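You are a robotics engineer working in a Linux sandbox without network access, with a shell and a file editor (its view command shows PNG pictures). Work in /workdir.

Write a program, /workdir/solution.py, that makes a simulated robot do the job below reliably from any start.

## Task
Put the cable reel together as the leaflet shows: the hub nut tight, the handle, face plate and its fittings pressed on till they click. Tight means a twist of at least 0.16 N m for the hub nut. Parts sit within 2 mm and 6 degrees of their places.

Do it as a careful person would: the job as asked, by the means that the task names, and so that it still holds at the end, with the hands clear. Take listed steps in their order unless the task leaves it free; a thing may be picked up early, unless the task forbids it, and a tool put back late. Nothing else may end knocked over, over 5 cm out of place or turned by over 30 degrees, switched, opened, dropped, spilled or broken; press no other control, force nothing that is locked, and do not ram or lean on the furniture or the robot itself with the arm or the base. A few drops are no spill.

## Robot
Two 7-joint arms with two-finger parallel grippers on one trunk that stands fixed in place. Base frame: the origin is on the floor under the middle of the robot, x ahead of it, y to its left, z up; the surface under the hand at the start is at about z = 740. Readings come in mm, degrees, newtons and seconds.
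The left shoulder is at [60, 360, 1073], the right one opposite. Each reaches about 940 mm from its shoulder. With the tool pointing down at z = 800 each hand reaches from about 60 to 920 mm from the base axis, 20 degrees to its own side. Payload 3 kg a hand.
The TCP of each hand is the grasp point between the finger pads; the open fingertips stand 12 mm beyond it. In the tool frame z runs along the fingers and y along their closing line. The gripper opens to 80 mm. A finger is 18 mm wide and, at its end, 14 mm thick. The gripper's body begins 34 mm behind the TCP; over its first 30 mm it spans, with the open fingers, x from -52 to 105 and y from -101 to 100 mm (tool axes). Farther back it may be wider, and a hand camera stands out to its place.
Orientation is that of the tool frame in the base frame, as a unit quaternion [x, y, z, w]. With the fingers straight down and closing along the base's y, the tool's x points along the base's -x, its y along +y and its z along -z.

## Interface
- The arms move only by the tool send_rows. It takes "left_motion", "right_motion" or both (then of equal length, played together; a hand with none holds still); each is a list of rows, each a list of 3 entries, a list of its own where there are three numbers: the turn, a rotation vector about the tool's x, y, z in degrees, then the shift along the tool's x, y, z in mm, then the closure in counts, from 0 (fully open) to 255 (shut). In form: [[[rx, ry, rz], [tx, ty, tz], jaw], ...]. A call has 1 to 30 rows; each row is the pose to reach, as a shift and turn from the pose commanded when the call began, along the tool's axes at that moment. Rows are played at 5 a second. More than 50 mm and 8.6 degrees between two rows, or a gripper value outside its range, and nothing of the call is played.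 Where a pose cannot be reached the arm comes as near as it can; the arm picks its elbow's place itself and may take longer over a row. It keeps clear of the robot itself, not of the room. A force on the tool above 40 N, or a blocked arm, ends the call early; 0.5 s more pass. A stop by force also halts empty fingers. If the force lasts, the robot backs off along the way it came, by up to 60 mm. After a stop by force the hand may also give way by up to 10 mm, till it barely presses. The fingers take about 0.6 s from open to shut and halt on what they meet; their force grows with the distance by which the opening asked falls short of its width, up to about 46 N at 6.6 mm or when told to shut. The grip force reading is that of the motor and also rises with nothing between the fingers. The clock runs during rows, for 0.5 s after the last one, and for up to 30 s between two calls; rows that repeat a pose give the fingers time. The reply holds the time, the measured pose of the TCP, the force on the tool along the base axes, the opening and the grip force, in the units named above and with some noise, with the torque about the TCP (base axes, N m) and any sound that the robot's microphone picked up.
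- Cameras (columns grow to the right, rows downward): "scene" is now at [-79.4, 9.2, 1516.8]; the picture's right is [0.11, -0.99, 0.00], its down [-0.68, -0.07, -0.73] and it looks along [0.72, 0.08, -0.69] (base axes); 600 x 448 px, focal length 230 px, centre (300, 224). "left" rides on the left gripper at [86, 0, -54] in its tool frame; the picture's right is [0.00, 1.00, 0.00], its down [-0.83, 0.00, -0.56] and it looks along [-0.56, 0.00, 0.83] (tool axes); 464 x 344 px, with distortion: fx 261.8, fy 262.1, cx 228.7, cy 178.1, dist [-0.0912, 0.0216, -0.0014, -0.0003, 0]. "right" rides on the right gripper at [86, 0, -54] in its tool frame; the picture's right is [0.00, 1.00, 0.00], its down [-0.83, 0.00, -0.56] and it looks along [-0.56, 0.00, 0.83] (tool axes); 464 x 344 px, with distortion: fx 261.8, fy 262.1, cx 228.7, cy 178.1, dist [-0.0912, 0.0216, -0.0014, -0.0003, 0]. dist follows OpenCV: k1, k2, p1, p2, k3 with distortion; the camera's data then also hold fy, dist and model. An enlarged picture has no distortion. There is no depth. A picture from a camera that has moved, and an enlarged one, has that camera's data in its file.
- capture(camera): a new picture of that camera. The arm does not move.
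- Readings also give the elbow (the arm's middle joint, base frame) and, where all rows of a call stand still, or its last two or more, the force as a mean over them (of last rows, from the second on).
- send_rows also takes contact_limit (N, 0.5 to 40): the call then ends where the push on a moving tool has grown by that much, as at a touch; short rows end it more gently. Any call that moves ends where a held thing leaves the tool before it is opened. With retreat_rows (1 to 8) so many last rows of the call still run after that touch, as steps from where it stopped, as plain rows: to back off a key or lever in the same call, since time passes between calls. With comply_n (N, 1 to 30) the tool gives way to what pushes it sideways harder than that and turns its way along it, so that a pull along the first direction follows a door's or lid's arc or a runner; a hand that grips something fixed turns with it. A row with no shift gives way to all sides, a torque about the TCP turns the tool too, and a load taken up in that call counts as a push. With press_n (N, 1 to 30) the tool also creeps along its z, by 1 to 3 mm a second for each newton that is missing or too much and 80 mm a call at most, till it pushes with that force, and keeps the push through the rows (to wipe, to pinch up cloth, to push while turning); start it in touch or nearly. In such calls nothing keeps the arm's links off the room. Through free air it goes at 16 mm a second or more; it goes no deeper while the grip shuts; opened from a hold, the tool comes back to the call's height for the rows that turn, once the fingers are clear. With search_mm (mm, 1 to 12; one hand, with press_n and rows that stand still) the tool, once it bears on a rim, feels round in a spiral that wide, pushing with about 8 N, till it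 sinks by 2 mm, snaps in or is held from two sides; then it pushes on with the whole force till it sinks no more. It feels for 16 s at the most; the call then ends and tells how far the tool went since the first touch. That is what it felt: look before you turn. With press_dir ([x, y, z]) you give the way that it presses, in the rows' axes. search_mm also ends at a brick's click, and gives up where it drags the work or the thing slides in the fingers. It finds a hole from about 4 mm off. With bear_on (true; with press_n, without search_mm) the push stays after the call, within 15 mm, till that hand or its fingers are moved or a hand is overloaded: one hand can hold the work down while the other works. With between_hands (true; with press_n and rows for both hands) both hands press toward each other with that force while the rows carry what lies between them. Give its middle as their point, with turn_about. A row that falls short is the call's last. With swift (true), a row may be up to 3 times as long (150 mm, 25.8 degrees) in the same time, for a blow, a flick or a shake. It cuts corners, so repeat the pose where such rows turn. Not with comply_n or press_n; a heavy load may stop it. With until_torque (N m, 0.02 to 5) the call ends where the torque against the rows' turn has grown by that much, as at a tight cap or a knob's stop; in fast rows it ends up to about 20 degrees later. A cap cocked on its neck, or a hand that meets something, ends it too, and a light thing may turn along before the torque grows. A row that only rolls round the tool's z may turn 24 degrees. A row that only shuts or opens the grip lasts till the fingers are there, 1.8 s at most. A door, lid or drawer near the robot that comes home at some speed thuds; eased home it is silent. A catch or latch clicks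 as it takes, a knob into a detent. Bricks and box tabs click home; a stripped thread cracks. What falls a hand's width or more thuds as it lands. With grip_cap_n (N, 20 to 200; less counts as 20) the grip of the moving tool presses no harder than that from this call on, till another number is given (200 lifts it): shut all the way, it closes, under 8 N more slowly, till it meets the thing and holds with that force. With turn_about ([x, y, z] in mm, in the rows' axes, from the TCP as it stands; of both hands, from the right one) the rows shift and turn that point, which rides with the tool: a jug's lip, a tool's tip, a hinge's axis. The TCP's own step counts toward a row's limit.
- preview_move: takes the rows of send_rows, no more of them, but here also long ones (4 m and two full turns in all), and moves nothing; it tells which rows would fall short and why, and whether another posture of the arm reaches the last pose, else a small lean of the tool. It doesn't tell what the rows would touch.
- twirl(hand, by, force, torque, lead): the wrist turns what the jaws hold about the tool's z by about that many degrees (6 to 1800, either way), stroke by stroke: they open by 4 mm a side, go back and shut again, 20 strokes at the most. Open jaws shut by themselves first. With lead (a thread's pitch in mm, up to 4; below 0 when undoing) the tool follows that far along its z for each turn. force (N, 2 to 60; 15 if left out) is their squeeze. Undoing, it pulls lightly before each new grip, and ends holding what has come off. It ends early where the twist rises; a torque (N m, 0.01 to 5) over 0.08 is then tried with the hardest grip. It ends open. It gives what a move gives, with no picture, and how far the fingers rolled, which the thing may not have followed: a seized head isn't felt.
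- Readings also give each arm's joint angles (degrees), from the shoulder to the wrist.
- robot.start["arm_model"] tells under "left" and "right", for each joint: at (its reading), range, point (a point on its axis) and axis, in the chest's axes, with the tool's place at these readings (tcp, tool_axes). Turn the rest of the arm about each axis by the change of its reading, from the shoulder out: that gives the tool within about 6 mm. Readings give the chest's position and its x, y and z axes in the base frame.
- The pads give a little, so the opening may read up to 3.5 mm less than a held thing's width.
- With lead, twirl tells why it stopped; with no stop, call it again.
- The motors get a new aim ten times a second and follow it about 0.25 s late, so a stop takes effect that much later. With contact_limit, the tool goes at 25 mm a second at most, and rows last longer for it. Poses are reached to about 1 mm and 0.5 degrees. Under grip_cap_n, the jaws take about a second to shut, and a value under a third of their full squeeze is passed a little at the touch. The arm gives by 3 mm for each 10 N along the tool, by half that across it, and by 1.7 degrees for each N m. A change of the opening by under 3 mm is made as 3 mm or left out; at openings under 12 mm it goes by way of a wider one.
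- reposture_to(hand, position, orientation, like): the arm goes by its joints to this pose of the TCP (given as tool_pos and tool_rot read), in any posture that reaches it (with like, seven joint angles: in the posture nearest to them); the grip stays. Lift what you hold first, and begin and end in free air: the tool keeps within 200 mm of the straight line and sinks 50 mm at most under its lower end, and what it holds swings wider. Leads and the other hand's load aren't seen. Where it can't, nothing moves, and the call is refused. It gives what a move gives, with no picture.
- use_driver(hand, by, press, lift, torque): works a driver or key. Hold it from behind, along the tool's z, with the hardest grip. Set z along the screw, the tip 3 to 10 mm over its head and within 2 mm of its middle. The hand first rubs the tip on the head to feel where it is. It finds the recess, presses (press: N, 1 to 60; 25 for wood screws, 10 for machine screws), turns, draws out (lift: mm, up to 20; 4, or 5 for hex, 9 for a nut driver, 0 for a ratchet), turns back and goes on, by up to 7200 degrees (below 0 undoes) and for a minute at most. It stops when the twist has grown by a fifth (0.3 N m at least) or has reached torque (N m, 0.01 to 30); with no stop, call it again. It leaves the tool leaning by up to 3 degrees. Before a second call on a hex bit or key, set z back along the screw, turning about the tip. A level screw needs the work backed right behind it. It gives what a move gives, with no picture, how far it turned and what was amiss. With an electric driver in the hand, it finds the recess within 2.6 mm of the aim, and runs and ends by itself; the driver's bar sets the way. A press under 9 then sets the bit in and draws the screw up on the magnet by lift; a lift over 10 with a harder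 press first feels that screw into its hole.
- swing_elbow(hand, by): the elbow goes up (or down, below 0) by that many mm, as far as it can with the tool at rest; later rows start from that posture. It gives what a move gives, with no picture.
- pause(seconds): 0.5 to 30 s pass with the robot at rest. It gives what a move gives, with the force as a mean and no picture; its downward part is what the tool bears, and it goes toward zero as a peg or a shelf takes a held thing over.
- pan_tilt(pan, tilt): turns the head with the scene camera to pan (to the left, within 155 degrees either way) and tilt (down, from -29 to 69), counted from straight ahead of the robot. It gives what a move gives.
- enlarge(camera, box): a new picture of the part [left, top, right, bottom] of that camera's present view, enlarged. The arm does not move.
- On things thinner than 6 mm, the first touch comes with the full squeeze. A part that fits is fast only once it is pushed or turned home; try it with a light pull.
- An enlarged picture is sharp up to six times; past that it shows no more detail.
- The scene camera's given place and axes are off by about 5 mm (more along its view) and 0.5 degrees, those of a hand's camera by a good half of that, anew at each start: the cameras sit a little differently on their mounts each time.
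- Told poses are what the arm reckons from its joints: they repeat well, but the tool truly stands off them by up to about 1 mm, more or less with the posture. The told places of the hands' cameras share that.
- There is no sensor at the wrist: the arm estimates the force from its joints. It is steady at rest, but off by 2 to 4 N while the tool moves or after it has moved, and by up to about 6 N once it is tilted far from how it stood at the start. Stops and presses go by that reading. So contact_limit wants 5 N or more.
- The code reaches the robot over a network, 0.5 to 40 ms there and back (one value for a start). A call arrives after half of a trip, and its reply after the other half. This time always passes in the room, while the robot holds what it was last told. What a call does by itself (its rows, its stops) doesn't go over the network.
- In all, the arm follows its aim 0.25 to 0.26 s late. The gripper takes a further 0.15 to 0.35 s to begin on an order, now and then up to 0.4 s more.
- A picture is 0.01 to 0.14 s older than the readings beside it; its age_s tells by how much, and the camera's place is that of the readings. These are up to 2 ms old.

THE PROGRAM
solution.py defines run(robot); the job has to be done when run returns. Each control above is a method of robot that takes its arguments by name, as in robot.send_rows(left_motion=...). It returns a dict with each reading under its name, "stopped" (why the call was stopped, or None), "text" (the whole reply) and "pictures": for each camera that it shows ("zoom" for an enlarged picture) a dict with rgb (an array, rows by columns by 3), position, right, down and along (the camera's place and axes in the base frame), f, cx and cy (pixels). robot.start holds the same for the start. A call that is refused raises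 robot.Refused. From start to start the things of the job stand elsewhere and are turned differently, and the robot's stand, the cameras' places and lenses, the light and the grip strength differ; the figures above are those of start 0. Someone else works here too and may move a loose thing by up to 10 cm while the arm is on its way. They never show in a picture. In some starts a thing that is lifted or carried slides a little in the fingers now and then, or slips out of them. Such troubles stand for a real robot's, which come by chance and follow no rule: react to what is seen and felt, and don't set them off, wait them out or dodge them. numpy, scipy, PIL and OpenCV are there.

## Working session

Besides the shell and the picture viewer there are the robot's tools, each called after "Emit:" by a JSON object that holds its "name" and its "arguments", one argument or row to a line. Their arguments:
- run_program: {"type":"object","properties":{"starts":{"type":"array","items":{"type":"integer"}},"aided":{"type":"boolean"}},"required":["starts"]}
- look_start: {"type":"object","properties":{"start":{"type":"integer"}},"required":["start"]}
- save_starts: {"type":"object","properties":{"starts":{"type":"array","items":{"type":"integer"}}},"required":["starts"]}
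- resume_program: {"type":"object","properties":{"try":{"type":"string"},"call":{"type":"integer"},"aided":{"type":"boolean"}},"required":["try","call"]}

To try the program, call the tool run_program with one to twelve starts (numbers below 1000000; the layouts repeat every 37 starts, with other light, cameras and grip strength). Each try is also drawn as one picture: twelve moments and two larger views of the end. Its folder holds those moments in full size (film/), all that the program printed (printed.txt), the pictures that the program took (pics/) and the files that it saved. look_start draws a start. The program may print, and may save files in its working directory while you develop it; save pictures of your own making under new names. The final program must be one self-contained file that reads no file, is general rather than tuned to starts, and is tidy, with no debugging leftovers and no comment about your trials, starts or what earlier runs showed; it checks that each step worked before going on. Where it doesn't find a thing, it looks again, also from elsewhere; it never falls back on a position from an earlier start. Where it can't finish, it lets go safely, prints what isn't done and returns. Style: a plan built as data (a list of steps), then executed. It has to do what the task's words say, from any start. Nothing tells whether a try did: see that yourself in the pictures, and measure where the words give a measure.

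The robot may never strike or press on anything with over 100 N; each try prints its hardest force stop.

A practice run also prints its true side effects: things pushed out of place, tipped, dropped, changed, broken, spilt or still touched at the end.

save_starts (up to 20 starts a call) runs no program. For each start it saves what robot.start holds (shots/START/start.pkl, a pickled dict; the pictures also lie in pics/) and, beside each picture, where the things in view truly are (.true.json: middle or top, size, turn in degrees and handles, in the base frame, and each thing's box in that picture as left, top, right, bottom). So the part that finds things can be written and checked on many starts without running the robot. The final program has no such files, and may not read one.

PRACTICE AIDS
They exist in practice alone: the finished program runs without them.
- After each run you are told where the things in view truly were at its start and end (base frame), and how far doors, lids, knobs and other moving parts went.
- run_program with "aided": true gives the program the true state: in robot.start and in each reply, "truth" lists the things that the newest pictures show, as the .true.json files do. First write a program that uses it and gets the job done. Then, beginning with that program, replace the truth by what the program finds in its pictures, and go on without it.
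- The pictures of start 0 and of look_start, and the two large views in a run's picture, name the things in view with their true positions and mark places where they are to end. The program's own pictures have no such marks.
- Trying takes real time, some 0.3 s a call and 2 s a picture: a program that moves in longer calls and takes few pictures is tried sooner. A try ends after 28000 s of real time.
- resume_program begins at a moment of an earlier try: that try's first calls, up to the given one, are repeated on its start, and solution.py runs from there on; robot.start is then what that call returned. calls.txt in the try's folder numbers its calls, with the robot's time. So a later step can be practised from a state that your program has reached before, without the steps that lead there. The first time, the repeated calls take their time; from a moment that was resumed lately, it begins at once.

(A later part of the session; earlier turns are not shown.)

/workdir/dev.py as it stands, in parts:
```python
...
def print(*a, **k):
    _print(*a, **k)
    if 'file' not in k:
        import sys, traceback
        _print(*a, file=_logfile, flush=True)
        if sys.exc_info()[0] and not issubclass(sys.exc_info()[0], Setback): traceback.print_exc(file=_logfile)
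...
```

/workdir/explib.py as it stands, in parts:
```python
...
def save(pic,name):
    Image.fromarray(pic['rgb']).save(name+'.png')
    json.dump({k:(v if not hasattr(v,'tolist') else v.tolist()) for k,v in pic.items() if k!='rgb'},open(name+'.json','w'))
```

```bash
cd /workdir; ls runs/036_start151; ls runs/036_start151/pics | wc -l; ls runs/036_start151/pics | tail -8; tail -22 runs/036_start151/calls.txt; grep -c snap runs/036_start151/calls.txt; ls runs/036_start151/film; cat mont.py; cp solution.py w/solution_final_v1.py
```

```text
calls.txt
film
film.png
pics
printed.txt
solution.py
188
580_zoom.json
580_zoom.png
594_zoom.json
594_zoom.png
597_zoom.json
597_zoom.png
600_zoom.json
600_zoom.png
532 1008.6 s send_rows
533 1009.5 s send_rows
534 1010.4 s send_rows
535 1011.3 s send_rows
536 1012.8 s send_rows
537 1014.5 s send_rows
538 1016.2 s send_rows
539 1018.0 s send_rows
540 1019.3 s send_rows
541 1020.8 s send_rows
542 1022.3 s send_rows
543 1023.4 s pause
544 1023.4 s enlarge
545 1025.8 s send_rows
546 1026.8 s pause
547 1026.8 s enlarge
548 1031.2 s send_rows
549 1032.2 s pause
550 1032.2 s enlarge
551 1035.8 s send_rows
552 1038.5 s reposture_to
553 1039.2 s reposture_to
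0
00_0s.png
01_26s.png
02_93s.png
03_119s.png
04_170s.png
05_213s.png
06_302s.png
07_400s.png
08_591s.png
09_733s.png
10_969s.png
11_1039s.png
import sys,numpy as np
from PIL import Image,ImageDraw
def mont(out,cols,files,scale=1.0,gamma=1.0):
    ims=[Image.open(f).convert('RGB') for f in files]
    ims=[i.resize((int(i.width*scale),int(i.height*scale)),Image.LANCZOS) for i in ims]
    w=max(i.width for i in ims);h=max(i.height for i in ims);rows=-(-len(ims)//cols)
    M=Image.new('RGB',(w*cols,h*rows))
    for k,i in enumerate(ims):
        if gamma!=1: i=Image.fromarray((255*(np.array(i)/255.)**gamma).astype('uint8'))
        ImageDraw.Draw(i).text((3,3),files[k].split('/')[-1],fill=(255,255,0)); M.paste(i,(k%cols*w,k//cols*h))
    M.save(out)
if __name__=='__main__':
    a=sys.argv[1:]
    mont('/workdir/w/m.png',int(a[0]),a[3:],float(a[1]),float(a[2]))
```

Emit:
{"name": "run_program", "arguments": {
  "starts": [20,21,22,23,24,25,26,27,28,29]
}}

```text
start 20: the program ran to its end; ended at 1229 s after 674 calls; force stops 0; side effects: none; picture: runs/037_start20/film.png
truly, at the start (base frame, mm): reel shell middle [600.0, 70.0, 775.0], turned -90.0 degrees; lead guide middle [404.0, 287.0, 770.0], turned 135.0 degrees; nylon washer middle [373.0, 386.0, 753.0], turned 68.0 degrees; nylon washer middle [391.0, 131.0, 753.0], turned -154.0 degrees; winding drum middle [605.0, 337.0, 768.0], turned 173.0 degrees; carrying handle middle [437.0, 380.0, 758.0], turned -90.0 degrees; hub nut middle [436.0, 50.0, 756.0], turned 25.0 degrees; face plate middle [610.0, -180.0, 762.0], turned -90.0 degrees; socket module middle [401.0, -66.0, 761.0], turned 27.0 degrees; reset cap middle [457.0, -160.0, 754.0], turned 43.0 degrees; winding peg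 middle [355.0, -308.0, 747.0], turned -95.0 degrees; winding peg middle [477.0, -339.0, 747.0], turned -90.0 degrees; winding peg middle [452.0, -281.0, 756.0], turned 26.0 degrees; grey work board middle [550.0, 70.0, 744.0], turned -90.0 degrees; lifeboat middle [525.0, -480.0, 746.0], turned -90.0 degrees; cabin block middle [625.0, -485.0, 747.0], turned -90.0 degrees
truly, at the end (base frame, mm): reel shell middle [619.0, 69.0, 775.0], turned -92.0 degrees; winding drum middle [628.0, 69.0, 785.0], turned 83.0 degrees; carrying handle middle [505.0, 74.0, 775.0], turned -92.0 degrees; hub nut middle [628.0, 69.0, 791.0], turned 32.0 degrees; face plate middle [628.0, 69.0, 810.0], turned -92.0 degrees; socket module middle [628.0, 69.0, 818.0], turned -92.0 degrees; winding peg middle [701.0, 66.0, 827.0], turned -107.0 degrees; lifeboat middle [525.0, -480.0, 746.0], turned -90.0 degrees; lifeboat middle [525.0, -550.0, 746.0], turned -90.0 degrees; radar mast middle [525.0, -620.0, 758.0], turned -90.0 degrees; cabin block middle [625.0, -485.0, 747.0], turned -90.0 degrees; model hull middle [615.0, -744.0, 802.0], turned -90.0 degrees; long deckhouse middle [720.0, -500.0, 748.0], turned -90.0 degrees
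fit the carrying handle: the fingers shut at 0.0 mm on the carrying handle, not at 15.7 mm
The cable reel is put together.

start 21: the program ran to its end; ended at 1046 s after 558 calls; force stops 0; side effects: none; picture: runs/037_start21/film.png
truly, at the start (base frame, mm): reel shell middle [600.0, 170.0, 775.0], turned -90.0 degrees; lead guide middle [435.0, 385.0, 770.0], turned -90.0 degrees; nylon washer middle [378.0, 332.0, 753.0], turned 60.0 degrees; nylon washer middle [401.0, 237.0, 753.0], turned -111.0 degrees; winding drum middle [678.0, 414.0, 768.0], turned -155.0 degrees; carrying handle middle [433.0, 490.0, 758.0], turned 14.0 degrees; hub nut middle [388.0, 139.0, 756.0], turned -30.0 degrees; face plate middle [644.0, -37.0, 762.0], turned 92.0 degrees; socket module middle [383.0, -7.0, 761.0], turned -173.0 degrees; reset cap middle [455.0, -23.0, 754.0], turned -27.0 degrees; pilot lens middle [476.0, -155.0, 754.0], turned 8.0 degrees; winding peg middle [449.0, -67.0, 756.0], turned -160.0 degrees; winding peg middle [573.0, -213.0, 756.0], turned -46.0 degrees; winding peg middle [456.0, -198.0, 756.0], turned 75.0 degrees; grey work board middle [550.0, 170.0, 744.0], turned -90.0 degrees; lifeboat middle [525.0, -380.0, 746.0], turned -90.0 degrees
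truly, at the end (base frame, mm): reel shell middle [599.0, 167.0, 775.0], turned -92.0 degrees; lead guide middle [604.0, 77.0, 779.0], turned -93.0 degrees; nylon washer middle [608.0, 166.0, 779.0], turned 53.0 degrees; nylon washer middle [609.0, 167.0, 762.0], turned -96.0 degrees; winding drum middle [608.0, 167.0, 785.0], turned 160.0 degrees; carrying handle middle [486.0, 172.0, 775.0], turned -92.0 degrees; hub nut middle [609.0, 167.0, 791.0], turned -24.0 degrees; face plate middle [608.0, 167.0, 810.0], turned -92.0 degrees; socket module middle [608.0, 167.0, 818.0], turned -92.0 degrees; reset cap middle [632.0, 216.0, 820.0], turned -79.0 degrees; winding peg middle [570.0, 105.0, 827.0], turned 27.0 degrees; winding peg middle [681.0, 164.0, 827.0], turned -80.0 degrees; radar mast middle [525.0, -520.0, 758.0], turned -90.0 degrees; lifeboat middle [525.0, -450.0, 746.0], turned -90.0 degrees; lifeboat middle [525.0, -380.0, 746.0], turned -90.0 degrees; model hull middle [615.0, -644.0, 802.0], turned -90.0 degrees
The cable reel is put together.

start 22: the program ran to its end; ended at 1128 s after 630 calls; force stops 0; side effects: none; picture: runs/037_start22/film.png
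truly, at the start (base frame, mm): reel shell middle [800.0, 70.0, 775.0], turned -90.0 degrees; lead guide middle [575.0, 322.0, 770.0], turned 43.0 degrees; nylon washer middle [588.0, 241.0, 753.0], turned -6.0 degrees; nylon washer middle [591.0, 71.0, 753.0], turned -19.0 degrees; winding drum middle [790.0, 412.0, 768.0], turned 178.0 degrees; carrying handle middle [613.0, 417.0, 758.0], turned -136.0 degrees; hub nut middle [615.0, -10.0, 756.0], turned -90.0 degrees; face plate middle [785.0, -137.0, 762.0], turned -1.0 degrees; socket module middle [630.0, -95.0, 761.0], turned -90.0 degrees; reset cap middle [651.0, -173.0, 754.0], turned 0.0 degrees; pilot lens middle [682.0, -274.0, 754.0], turned -92.0 degrees; winding peg middle [595.0, -178.0, 756.0], turned -32.0 degrees; winding peg middle [583.0, -232.0, 756.0], turned -69.0 degrees; winding peg middle [626.0, -338.0, 752.0], turned -62.0 degrees; lifeboat middle [725.0, -480.0, 746.0], turned -90.0 degrees; grey work board middle [750.0, 70.0, 744.0], turned -90.0 degrees
truly, at the end (base frame, mm): reel shell middle [631.0, 122.0, 775.0], turned 163.0 degrees; lead guide middle [542.0, 140.0, 779.0], turned -17.0 degrees; nylon washer middle [628.0, 113.0, 779.0], turned -57.0 degrees; nylon washer middle [628.0, 113.0, 762.0], turned -63.0 degrees; winding drum middle [627.0, 113.0, 785.0], turned 110.0 degrees; carrying handle middle [665.0, 230.0, 775.0], turned 163.0 degrees; hub nut middle [628.0, 113.0, 791.0], turned -123.0 degrees; face plate middle [627.0, 113.0, 810.0], turned 164.0 degrees; socket module middle [627.0, 113.0, 818.0], turned 164.0 degrees; reset cap middle [669.0, 77.0, 820.0], turned -28.0 degrees; winding peg middle [698.0, 130.0, 827.0], turned -81.0 degrees;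 lifeboat middle [725.0, -480.0, 746.0], turned -90.0 degrees
The cable reel is put together.

start 23: the program ran to its end; ended at 1197 s after 691 calls; force stops 0; side effects: none; picture: runs/037_start23/film.png
truly, at the start (base frame, mm): reel shell middle [838.0, 17.0, 775.0], turned -137.0 degrees; lead guide middle [613.0, 170.0, 770.0], turned 155.0 degrees; nylon washer middle [617.0, 119.0, 753.0], turned -89.0 degrees; nylon washer middle [618.0, 49.0, 753.0], turned -89.0 degrees; winding drum middle [890.0, 279.0, 768.0], turned 165.0 degrees; carrying handle middle [723.0, 220.0, 758.0], turned 180.0 degrees; hub nut middle [597.0, -23.0, 756.0], turned -117.0 degrees; face plate middle [818.0, -278.0, 762.0], turned -89.0 degrees; socket module middle [620.0, -215.0, 761.0], turned -32.0 degrees; reset cap middle [684.0, -223.0, 754.0], turned -71.0 degrees; pilot lens middle [713.0, -420.0, 754.0], turned 90.0 degrees; winding peg middle [601.0, -123.0, 756.0], turned -105.0 degrees; winding peg middle [603.0, -356.0, 756.0], turned -39.0 degrees; winding peg middle [607.0, -414.0, 756.0], turned -34.0 degrees
truly, at the end (base frame, mm): reel shell middle [675.0, 60.0, 775.0], turned -175.0 degrees; lead guide middle [586.0, 41.0, 779.0], turned -175.0 degrees; nylon washer middle [676.0, 51.0, 762.0], turned -114.0 degrees; nylon washer middle [675.0, 50.0, 779.0], turned -65.0 degrees; winding drum middle [675.0, 50.0, 785.0], turned 129.0 degrees; carrying handle middle [664.0, 173.0, 775.0], turned -175.0 degrees; hub nut middle [675.0, 50.0, 791.0], turned -87.0 degrees; face plate middle [675.0, 50.0, 810.0], turned -174.0 degrees; socket module middle [675.0, 50.0, 818.0], turned -174.0 degrees; reset cap middle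 [727.0, 33.0, 820.0], turned -154.0 degrees; pilot lens middle [627.0, 23.0, 820.0], turned 137.0 degrees; winding peg middle [682.0, -23.0, 827.0], turned -40.0 degrees; winding peg middle [734.0, 92.0, 827.0], turned -85.0 degrees; winding peg middle [609.0, 80.0, 827.0], turned 110.0 degrees
fit the winding peg: the winding peg slipped out of the fingers
The cable reel is put together.

start 24: the program ran to its end; ended at 1118 s after 597 calls; force stops 0; side effects: none; picture: runs/037_start24/film.png
truly, at the start (base frame, mm): reel shell middle [696.0, 54.0, 775.0], turned -169.0 degrees; lead guide middle [475.0, 253.0, 770.0], turned -28.0 degrees; nylon washer middle [506.0, 159.0, 753.0], turned 151.0 degrees; nylon washer middle [478.0, -32.0, 753.0], turned 153.0 degrees; winding drum middle [752.0, 297.0, 768.0], turned -46.0 degrees; carrying handle middle [543.0, 415.0, 758.0], turned 95.0 degrees; hub nut middle [541.0, -38.0, 756.0], turned 47.0 degrees; face plate middle [694.0, -218.0, 762.0], turned -94.0 degrees; socket module middle [530.0, -145.0, 761.0], turned -90.0 degrees; reset cap middle [760.0, -94.0, 754.0], turned 87.0 degrees; pilot lens middle [660.0, -348.0, 754.0], turned -139.0 degrees; winding peg middle [527.0, -197.0, 756.0], turned 48.0 degrees; winding peg middle [567.0, -402.0, 747.0], turned -132.0 degrees; winding peg middle [545.0, -314.0, 756.0], turned -95.0 degrees; grey work board middle [650.0, 20.0, 744.0], turned -90.0 degrees
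truly, at the end (base frame, mm): reel shell middle [689.0, 52.0, 775.0], turned -174.0 degrees; lead guide middle [601.0, 32.0, 779.0], turned -174.0 degrees; nylon washer middle [690.0, 42.0, 779.0], turned 113.0 degrees; nylon washer middle [690.0, 42.0, 762.0], turned 164.0 degrees; winding drum middle [690.0, 42.0, 785.0], turned -69.0 degrees; carrying handle middle [677.0, 164.0, 775.0], turned -174.0 degrees; hub nut middle [690.0, 42.0, 791.0], turned 39.0 degrees; face plate middle [690.0, 42.0, 810.0], turned -174.0 degrees; socket module middle [690.0, 42.0, 818.0], turned -174.0 degrees; reset cap middle [742.0, 25.0, 820.0], turned -7.0 degrees; pilot lens middle [643.0, 15.0, 820.0], turned -112.0 degrees; winding peg middle [698.0, -31.0, 827.0], turned -71.0 degrees; winding peg middle [623.0, 72.0, 827.0], turned -99.0 degrees; winding peg middle [749.0, 85.0, 827.0], turned -39.0 degrees; lifeboat middle [625.0, -530.0, 746.0], turned -90.0 degrees; lifeboat middle [625.0, -600.0, 746.0], turned -90.0 degrees
The cable reel is put together.

start 25: the program ran to its end; ended at 1111 s after 601 calls; force stops 0; side effects: none; picture: runs/037_start25/film.png
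truly, at the start (base frame, mm): reel shell middle [650.0, 120.0, 775.0], turned -90.0 degrees; lead guide middle [427.0, 335.0, 770.0], turned 133.0 degrees; nylon washer middle [465.0, 270.0, 753.0], turned -90.0 degrees; nylon washer middle [434.0, 135.0, 753.0], turned -132.0 degrees; winding drum middle [656.0, 412.0, 768.0], turned -1.0 degrees; carrying handle middle [533.0, 454.0, 758.0], turned 95.0 degrees; hub nut middle [492.0, 74.0, 756.0], turned 155.0 degrees; face plate middle [660.0, -130.0, 762.0], turned -90.0 degrees; socket module middle [453.0, -101.0, 761.0], turned 95.0 degrees; reset cap middle [527.0, -43.0, 754.0], turned 114.0 degrees; pilot lens middle [623.0, -252.0, 754.0], turned 125.0 degrees; winding peg middle [405.0, -240.0, 747.0], turned -177.0 degrees; winding peg middle [513.0, -289.0, 747.0], turned -179.0 degrees; winding peg middle [492.0, -240.0, 756.0], turned -125.0 degrees; grey work board middle [600.0, 120.0, 744.0], turned -90.0 degrees; lifeboat middle [575.0, -430.0, 746.0], turned -90.0 degrees
truly, at the end (base frame, mm): reel shell middle [650.0, 84.0, 775.0], turned -124.0 degrees; lead guide middle [608.0, 4.0, 779.0], turned 56.0 degrees; nylon washer middle [658.0, 79.0, 779.0], turned -108.0 degrees; nylon washer middle [658.0, 79.0, 762.0], turned -140.0 degrees; winding drum middle [657.0, 78.0, 785.0], turned -16.0 degrees; carrying handle middle [555.0, 147.0, 775.0], turned -124.0 degrees; hub nut middle [658.0, 79.0, 791.0], turned 105.0 degrees; face plate middle [657.0, 78.0, 810.0], turned -124.0 degrees; socket module middle [657.0, 78.0, 818.0], turned -124.0 degrees; reset cap middle [704.0, 108.0, 820.0], turned 150.0 degrees; pilot lens middle [648.0, 25.0, 820.0], turned 167.0 degrees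; winding peg middle [718.0, 37.0, 827.0], turned -169.0 degrees; winding peg middle [663.0, 151.0, 827.0], turned -139.0 degrees; lifeboat middle [575.0, -500.0, 746.0], turned -90.0 degrees; lifeboat middle [575.0, -430.0, 746.0], turned -90.0 degrees; radar mast middle [575.0, -570.0, 758.0], turned -90.0 degrees
The cable reel is put together.

start 26: the program ran to its end; ended at 1107 s after 602 calls; force stops 0; side effects: none; picture: runs/037_start26/film.png
truly, at the start (base frame, mm): reel shell middle [694.0, 54.0, 775.0], turned -1.0 degrees; lead guide middle [714.0, 199.0, 770.0], turned 163.0 degrees; nylon washer middle [427.0, 253.0, 753.0], turned -77.0 degrees; nylon washer middle [433.0, 136.0, 753.0], turned -41.0 degrees; winding drum middle [719.0, 395.0, 768.0], turned 105.0 degrees; carrying handle middle [475.0, 392.0, 758.0], turned -54.0 degrees; hub nut middle [465.0, -10.0, 756.0], turned -90.0 degrees; face plate middle [687.0, -180.0, 762.0], turned 2.0 degrees; socket module middle [445.0, -97.0, 761.0], turned -26.0 degrees; reset cap middle [538.0, -72.0, 754.0], turned 111.0 degrees; pilot lens middle [521.0, -337.0, 748.0], turned -7.0 degrees; winding peg middle [442.0, 66.0, 756.0], turned 73.0 degrees; winding peg middle [450.0, -207.0, 756.0], turned -169.0 degrees; winding peg middle [505.0, -262.0, 756.0], turned 24.0 degrees; grey work board middle [600.0, 70.0, 744.0], turned -90.0 degrees; lifeboat middle [575.0, -480.0, 746.0], turned -90.0 degrees
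truly, at the end (base frame, mm): reel shell middle [644.0, 30.0, 775.0], turned -102.0 degrees; lead guide middle [636.0, -59.0, 779.0], turned -102.0 degrees; winding drum middle [653.0, 28.0, 785.0], turned 67.0 degrees; carrying handle middle [533.0, 54.0, 775.0], turned -102.0 degrees; face plate middle [653.0, 28.0, 810.0], turned -101.0 degrees; socket module middle [653.0, 28.0, 818.0], turned -101.0 degrees; pilot lens middle [665.0, -25.0, 820.0], turned -174.0 degrees; winding peg middle [725.0, 15.0, 827.0], turned 37.0 degrees; lifeboat middle [575.0, -480.0, 746.0], turned -90.0 degrees; lifeboat middle [575.0, -550.0, 746.0], turned -90.0 degrees; radar mast middle [575.0, -620.0, 758.0], turned -90.0 degrees; cabin block middle [675.0, -485.0, 747.0], turned -90.0 degrees
The cable reel is put together.

start 27: the program ran to its end; ended at 1139 s after 637 calls; force stops 0; side effects: none; picture: runs/037_start27/film.png
truly, at the start (base frame, mm): reel shell middle [751.0, 70.0, 775.0], turned -90.0 degrees; lead guide middle [580.0, 249.0, 770.0], turned -177.0 degrees; nylon washer middle [532.0, 166.0, 753.0], turned 151.0 degrees; nylon washer middle [523.0, 99.0, 753.0], turned 52.0 degrees; winding drum middle [792.0, 340.0, 768.0], turned 10.0 degrees; carrying handle middle [609.0, 472.0, 758.0], turned 32.0 degrees; hub nut middle [541.0, 15.0, 756.0], turned -104.0 degrees; face plate middle [760.0, -180.0, 762.0], turned -90.0 degrees; socket module middle [537.0, -117.0, 761.0], turned -103.0 degrees; reset cap middle [615.0, -180.0, 754.0], turned -90.0 degrees; pilot lens middle [655.0, -303.0, 754.0], turned -31.0 degrees; winding peg middle [504.0, -11.0, 747.0], turned 167.0 degrees; winding peg middle [720.0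, -304.0, 756.0], turned 32.0 degrees; winding peg middle [560.0, -284.0, 761.0], turned -90.0 degrees; grey work board middle [700.0, 70.0, 744.0], turned -90.0 degrees
truly, at the end (base frame, mm): reel shell middle [634.0, 25.0, 775.0], turned -84.0 degrees; lead guide middle [653.0, -63.0, 779.0], turned 96.0 degrees; winding drum middle [643.0, 26.0, 785.0], turned -8.0 degrees; carrying handle middle [521.0, 12.0, 775.0], turned -84.0 degrees; face plate middle [643.0, 26.0, 810.0], turned -83.0 degrees; socket module middle [643.0, 26.0, 818.0], turned -83.0 degrees; pilot lens middle [671.0, -21.0, 820.0], turned 63.0 degrees; winding peg middle [614.0, -41.0, 827.0], turned -40.0 degrees; winding peg middle [715.0, 34.0, 827.0], turned 58.0 degrees; lifeboat middle [675.0, -480.0, 746.0], turned -90.0 degrees; lifeboat middle [675.0, -550.0, 746.0], turned -90.0 degrees; radar mast middle [675.0, -620.0, 758.0], turned -90.0 degrees
The cable reel is put together.

start 28: the program ran to its end; ended at 1277 s after 680 calls; force stops 0; side effects: none; picture: runs/037_start28/film.png
truly, at the start (base frame, mm): reel shell middle [649.0, 61.0, 775.0], turned -177.0 degrees; lead guide middle [440.0, 213.0, 770.0], turned 4.0 degrees; nylon washer middle [378.0, 232.0, 753.0], turned 0.0 degrees; nylon washer middle [385.0, 134.0, 753.0], turned -116.0 degrees; winding drum middle [661.0, 344.0, 768.0], turned -22.0 degrees; carrying handle middle [416.0, 443.0, 758.0], turned -162.0 degrees; hub nut middle [442.0, 41.0, 756.0], turned -110.0 degrees; face plate middle [620.0, -166.0, 762.0], turned -89.0 degrees; socket module middle [406.0, -110.0, 761.0], turned -168.0 degrees; reset cap middle [480.0, -81.0, 754.0], turned -3.0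 degrees; pilot lens middle [450.0, -204.0, 754.0], turned 9.0 degrees; winding peg middle [483.0, -257.0, 756.0], turned 39.0 degrees; winding peg middle [453.0, -357.0, 747.0], turned -27.0 degrees; grey work board middle [557.0, 83.0, 744.0], turned -89.0 degrees; lifeboat middle [525.0, -480.0, 746.0], turned -90.0 degrees; cabin block middle [625.0, -485.0, 747.0], turned -90.0 degrees
truly, at the end (base frame, mm): reel shell middle [652.0, 62.0, 775.0], turned -177.0 degrees; lead guide middle [563.0, 48.0, 779.0], turned 3.0 degrees; winding drum middle [652.0, 53.0, 785.0], turned -41.0 degrees; carrying handle middle [646.0, 176.0, 775.0], turned -177.0 degrees; face plate middle [652.0, 53.0, 810.0], turned -177.0 degrees; socket module middle [652.0, 53.0, 818.0], turned -177.0 degrees; reset cap middle [703.0, 33.0, 820.0], turned 113.0 degrees; winding peg middle [713.0, 92.0, 827.0], turned 92.0 degrees; winding peg middle [656.0, -20.0, 827.0], turned -59.0 degrees; winding peg middle [587.0, 86.0, 827.0], turned 62.0 degrees; lifeboat middle [525.0, -480.0, 746.0], turned -90.0 degrees; lifeboat middle [525.0, -550.0, 746.0], turned -90.0 degrees; radar mast middle [525.0, -620.0, 758.0], turned -90.0 degrees; cabin block middle [625.0, -485.0, 747.0], turned -90.0 degrees; model hull middle [615.0, -744.0, 802.0], turned -90.0 degrees; long deckhouse middle [720.0, -500.0, 748.0], turned -90.0 degrees
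fit the winding peg: the fingers shut at 0.0 mm on the winding peg, not at 14.0 mm
The cable reel is put together.

start 29: the program ran to its end; ended at 1130 s after 615 calls; force stops 0; side effects: none; picture: runs/037_start29/film.png
truly, at the start (base frame, mm): reel shell middle [596.0, 97.0, 775.0], turned -87.0 degrees; lead guide middle [419.0, 286.0, 770.0], turned -143.0 degrees; nylon washer middle [366.0, 429.0, 752.0], turned -78.0 degrees; nylon washer middle [431.0, 199.0, 753.0], turned -155.0 degrees; winding drum middle [626.0, 402.0, 768.0], turned 39.0 degrees; carrying handle middle [436.0, 517.0, 758.0], turned 25.0 degrees; hub nut middle [380.0, 119.0, 756.0], turned -172.0 degrees; face plate middle [610.0, -130.0, 762.0], turned -90.0 degrees; socket module middle [403.0, 18.0, 761.0], turned -143.0 degrees; reset cap middle [472.0, -63.0, 754.0], turned 105.0 degrees; pilot lens middle [487.0, -233.0, 754.0], turned 21.0 degrees; winding peg middle [404.0, -90.0, 756.0], turned -158.0 degrees; winding peg middle [462.0, -155.0, 756.0], turned -8.0 degrees; winding peg middle [441.0, -255.0, 756.0], turned -19.0 degrees; grey work board middle [550.0, 120.0, 744.0], turned -90.0 degrees; lifeboat middle [525.0, -430.0, 746.0], turned -90.0 degrees
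truly, at the end (base frame, mm): reel shell middle [595.0, 100.0, 775.0], turned -104.0 degrees; lead guide middle [582.0, 10.0, 779.0], turned -104.0 degrees; nylon washer middle [604.0, 97.0, 762.0], turned -174.0 degrees; winding drum middle [604.0, 97.0, 785.0], turned -42.0 degrees; carrying handle middle [485.0, 127.0, 775.0], turned -104.0 degrees; hub nut middle [604.0, 97.0, 791.0], turned -161.0 degrees; face plate middle [604.0, 97.0, 810.0], turned -104.0 degrees; socket module middle [604.0, 97.0, 818.0], turned -104.0 degrees; reset cap middle [637.0, 140.0, 820.0], turned 45.0 degrees; winding peg middle [674.0, 79.0, 827.0], turned 74.0 degrees; lifeboat middle [525.0, -500.0, 746.0], turned -90.0 degrees; lifeboat middle [525.0, -430.0, 746.0], turned -90.0 degrees; radar mast middle [525.0, -570.0, 758.0], turned -90.0 degrees; cabin block middle [625.0, -435.0, 747.0], turned -90.0 degrees; model hull middle [615.0, -694.0, 802.0], turned -90.0 degrees; long deckhouse middle [720.0, -450.0, 748.0], turned -90.0 degrees
The cable reel is put together.
```

```bash
cd /workdir; F=""; for n in 20 21 22 23 24 25 26 27 28 29; do f=$(ls runs/037_start$n/pics/*_zoom.png | sort -V | tail -2 | head -1); cp $f w/s$n.png; F="$F w/s$n.png"; done; python mont.py 4 0.75 0.7 $F
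```

```text
(no output)
```

View /workdir/w/m.png

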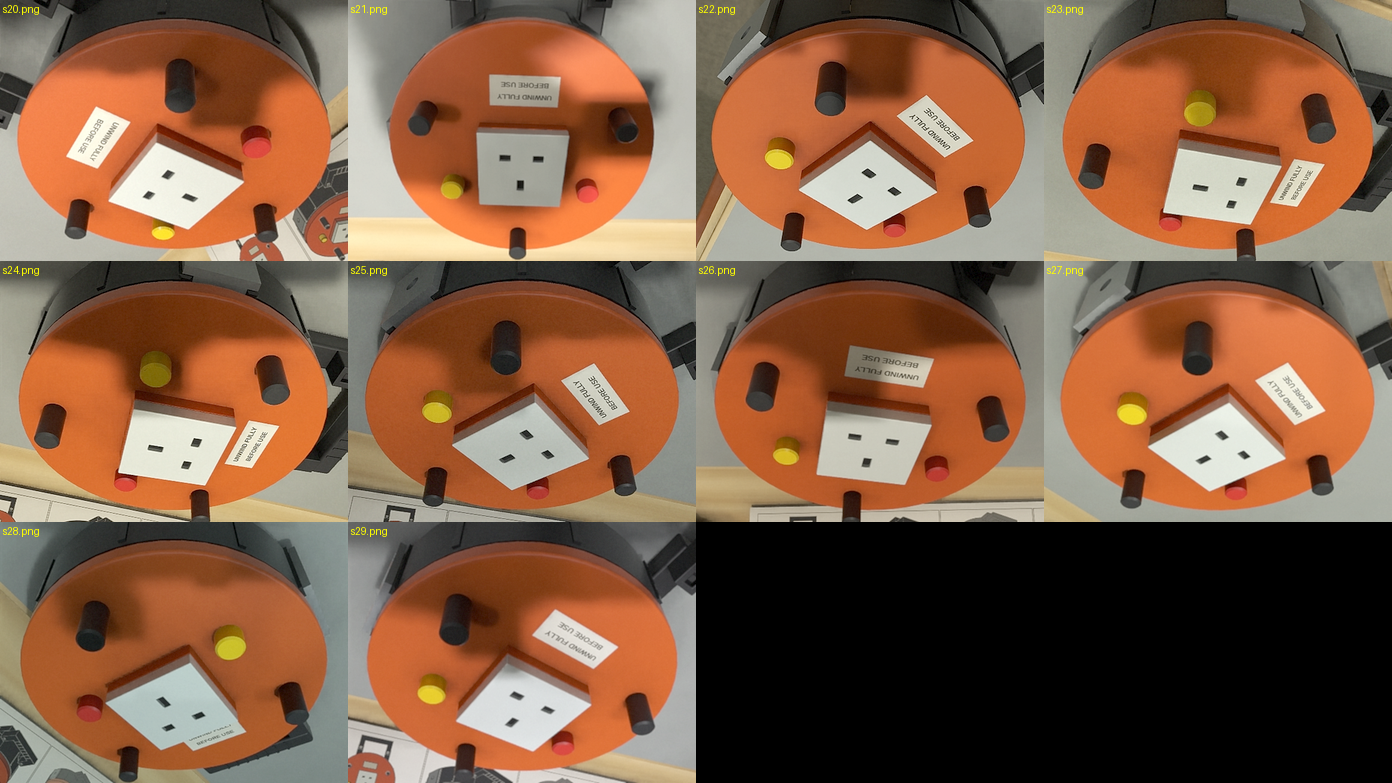

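```bash
cd /workdir; for n in 23 24; do echo == $n; L=$(grep -n twirl runs/037_start$n/calls.txt | tail -1 | cut -d: -f1); sed -n "$L,$((L+45))p" runs/037_start$n/calls.txt | awk '{printf "%s:%s ", $1, substr($4,1,4)}'; echo; tail -32 runs/037_start$n/calls.txt | awk '{printf "%s:%s ", $1, substr($4,1,4)}'; echo; done; F=""; for n in 20 26 27 28 29; do L=$(grep twirl runs/037_start$n/calls.txt | tail -1 | cut -d' ' -f1); K=$(awk -v l=$L '$4=="enlarge" && $1<l{k++} END{print k+1}' runs/037_start$n/calls.txt); f=$(ls runs/037_start$n/pics/*_zoom.png | sort -V | sed -n "${K}p"); cp $f w/n$n.png; F="$F w/n$n.png"; done; for n in 20 26 27 28 29; do python -c "
from PIL import Image; import glob
Image.open(glob.glob('runs/037_start$n/film/11_*')[0]).crop((130,110,470,362)).resize((464,344)).save('w/e$n.png')"; F="$F w/e$n.png"; done; python mont.py 5 0.62 0.7 $F
```

```text
== 23
256:twir 257:send 258:send 259:paus 260:paus 261:paus 262:paus 263:send 264:paus 265:paus 266:paus 267:paus 268:send 269:paus 270:paus 271:paus 272:paus 273:send 274:paus 275:paus 276:paus 277:paus 278:send 279:paus 280:paus 281:paus 282:paus 283:send 284:paus 285:paus 286:paus 287:paus 288:send 289:paus 290:paus 291:paus 292:paus 293:send 294:paus 295:paus 296:paus 297:paus 298:send 299:paus 300:paus 301:paus 
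660:send 661:send 662:send 663:send 664:send 665:send 666:send 667:send 668:send 669:send 670:paus 671:enla 672:send 673:paus 674:enla 675:send 676:paus 677:enla 678:send 679:send 680:send 681:send 682:send 683:send 684:paus 685:enla 686:send 687:paus 688:enla 689:repo 690:send 691:repo 
== 24
242:twir 243:send 244:send 245:paus 246:paus 247:paus 248:paus 249:send 250:paus 251:paus 252:paus 253:paus 254:send 255:paus 256:paus 257:paus 258:paus 259:send 260:paus 261:paus 262:paus 263:paus 264:send 265:paus 266:paus 267:paus 268:paus 269:send 270:paus 271:paus 272:paus 273:paus 274:send 275:paus 276:paus 277:paus 278:paus 279:send 280:paus 281:paus 282:paus 283:paus 284:send 285:send 286:send 287:send 
566:send 567:send 568:send 569:send 570:send 571:send 572:paus 573:enla 574:paus 575:enla 576:send 577:send 578:send 579:send 580:send 581:send 582:send 583:send 584:send 585:send 586:send 587:paus 588:enla 589:send 590:paus 591:enla 592:send 593:paus 594:enla 595:repo 596:send 597:repo 
```

View /workdir/w/m.png

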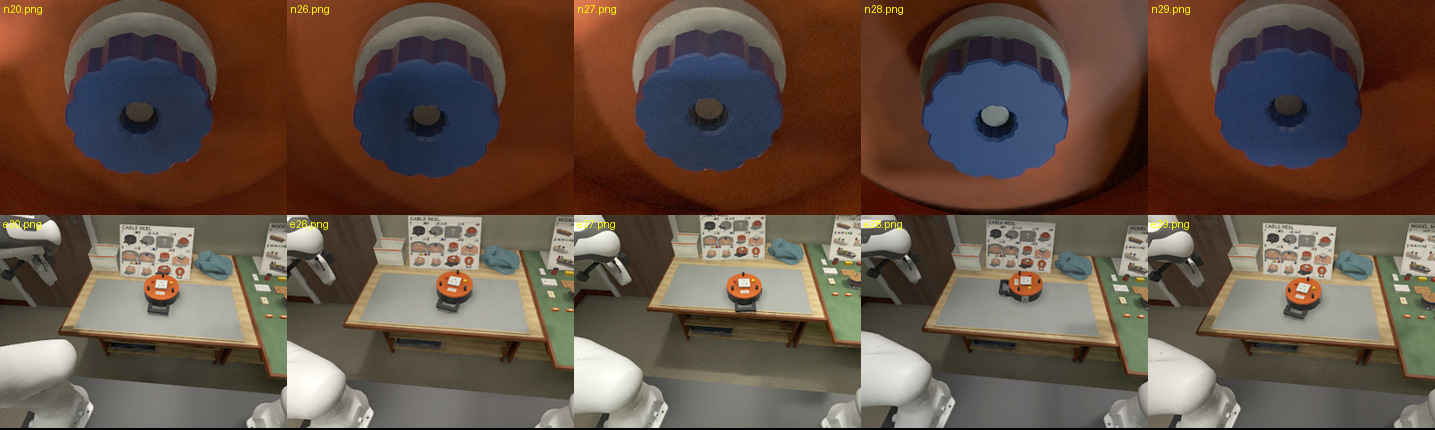

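```bash
cd /workdir; cmp solution.py w/solution_final_v1.py && cat > solution.py <<'E'
import numpy as np
def run(robot):
    s=robot.start; side=min(("left","right"),key=lambda h:s[h+"_tool_pos"][2])
    def truth(tag):
        r=robot.capture(camera=side)
        T=r.get("truth"); T=T.get("things",T) if isinstance(T,dict) else T
        print(tag,[(t["name"],t.get("centre"),t.get("turn",t.get("turned",t.get("yaw")))) for t in T if t["name"] in("hub nut","reel shell")])
        return T
    print([t for t in truth("before") if t["name"]=="hub nut"])
    def mz(): return np.mean([robot.pause(seconds=0.5)[side+"_moment"][2] for _ in range(4)])
    robot.send_rows(**{side+"_motion":[[[0,0,0],[0,0,0],255]]*3})
    robot.send_rows(**{side+"_motion":[[[0,0,0],[0,0,0],255]]*6},press_n=15); z=mz(); out=[]
    for k in range(16):
        robot.send_rows(**{side+"_motion":[[[0,0,-1.5],[0,0,0],255]]*3},press_n=15); out.append(round(float(mz()-z),2))
    print("undoing twist by 1.5 deg steps",out); truth("after")
E
```

```text
(no output)
```

Emit:
{"name": "resume_program", "arguments": {
  "try": "037_start24",
  "call": 285,
  "aided": true
}}

```text
start 24: the program ran to its end; ended at 670 s after 88 calls; force stops 0; side effects: kit nut is still touched; picture: runs/038_start24/film.png
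truly, at the start (base frame, mm): reel shell middle [696.0, 54.0, 775.0], turned -169.0 degrees; lead guide middle [475.0, 253.0, 770.0], turned -28.0 degrees; nylon washer middle [506.0, 159.0, 753.0], turned 151.0 degrees; nylon washer middle [478.0, -32.0, 753.0], turned 153.0 degrees; winding drum middle [752.0, 297.0, 768.0], turned -46.0 degrees; carrying handle middle [543.0, 415.0, 758.0], turned 95.0 degrees; hub nut middle [541.0, -38.0, 756.0], turned 47.0 degrees; face plate middle [694.0, -218.0, 762.0], turned -94.0 degrees; socket module middle [530.0, -145.0, 761.0], turned -90.0 degrees; reset cap middle [760.0, -94.0, 754.0], turned 87.0 degrees; pilot lens middle [660.0, -348.0, 754.0], turned -139.0 degrees; winding peg middle [527.0, -197.0, 756.0], turned 48.0 degrees; winding peg middle [567.0, -402.0, 747.0], turned -132.0 degrees; winding peg middle [545.0, -314.0, 756.0], turned -95.0 degrees; grey work board middle [650.0, 20.0, 744.0], turned -90.0 degrees
truly, at the end (base frame, mm): reel shell middle [691.0, 50.0, 775.0], turned -173.0 degrees; lead guide middle [603.0, 30.0, 779.0], turned -173.0 degrees; nylon washer middle [692.0, 41.0, 779.0], turned 114.0 degrees; winding drum middle [692.0, 41.0, 785.0], turned -67.0 degrees; carrying handle middle [677.0, 163.0, 775.0], turned -173.0 degrees; hub nut middle [692.0, 41.0, 791.0], turned 54.0 degrees; face plate middle [695.0, -218.0, 762.0], turned -94.0 degrees; socket module middle [531.0, -145.0, 761.0], turned -90.0 degrees; reset cap middle [761.0, -94.0, 754.0], turned 87.0 degrees; pilot lens middle [661.0, -348.0, 754.0], turned -139.0 degrees; winding peg middle [529.0, -198.0, 756.0], turned -42.0 degrees; winding peg middle [567.0, -402.0, 747.0], turned -132.0 degrees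; winding peg middle [547.0, -314.0, 756.0], turned -5.0 degrees; grey work board middle [651.0, 20.0, 744.0], turned -90.0 degrees; reel leaflet middle [997.0, 79.0, 873.0], turned -91.0 degrees; lifeboat middle [625.0, -530.0, 746.0], turned -90.0 degrees
before [('reel shell', [689.0, 52.0, 775.0], -174.0), ('hub nut', [691.0, 42.0, 791.0], 39.0)]
[{'name': 'hub nut', 'centre': [691.0, 42.0, 791.0], 'size': [32.0, 30.0, 15.0], 'yaw': 39.0, 'tilt': 0, 'foot_top_z': [783.0, 798.0]}]
undoing twist by 1.5 deg steps [-0.12, -0.21, 0.0, 0.02, -0.24, -0.3, -0.28, -0.34, -0.28, -0.41, -0.36, -0.29, -0.33, -0.36, -0.35, -0.23]
after [('reel shell', [691.0, 50.0, 775.0], -173.0), ('hub nut', [692.0, 41.0, 791.0], 54.0)]
```

```bash
cd /workdir; cp w/solution_final_v1.py solution.py; wc -l solution.py
```

```text
2487 solution.py
```

```bash
cd /workdir; cmp solution.py w/solution_final_v1.py && echo "final file in place"; grep -nE "open\(|pickle|truth|import (os|sys|time)|print\(" solution.py; grep -niE "#.*(run [0-9]|start [0-9]|trial|todo|debug)" solution.py
```

```text
final file in place
2473:            print(f"{step.title}: {setback}")
2486:            print(f"take the hands away: {setback}")
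2487:    print("Not done: " + "; ".join(step.title for step in plan) if plan else "The cable reel is put together.")
```

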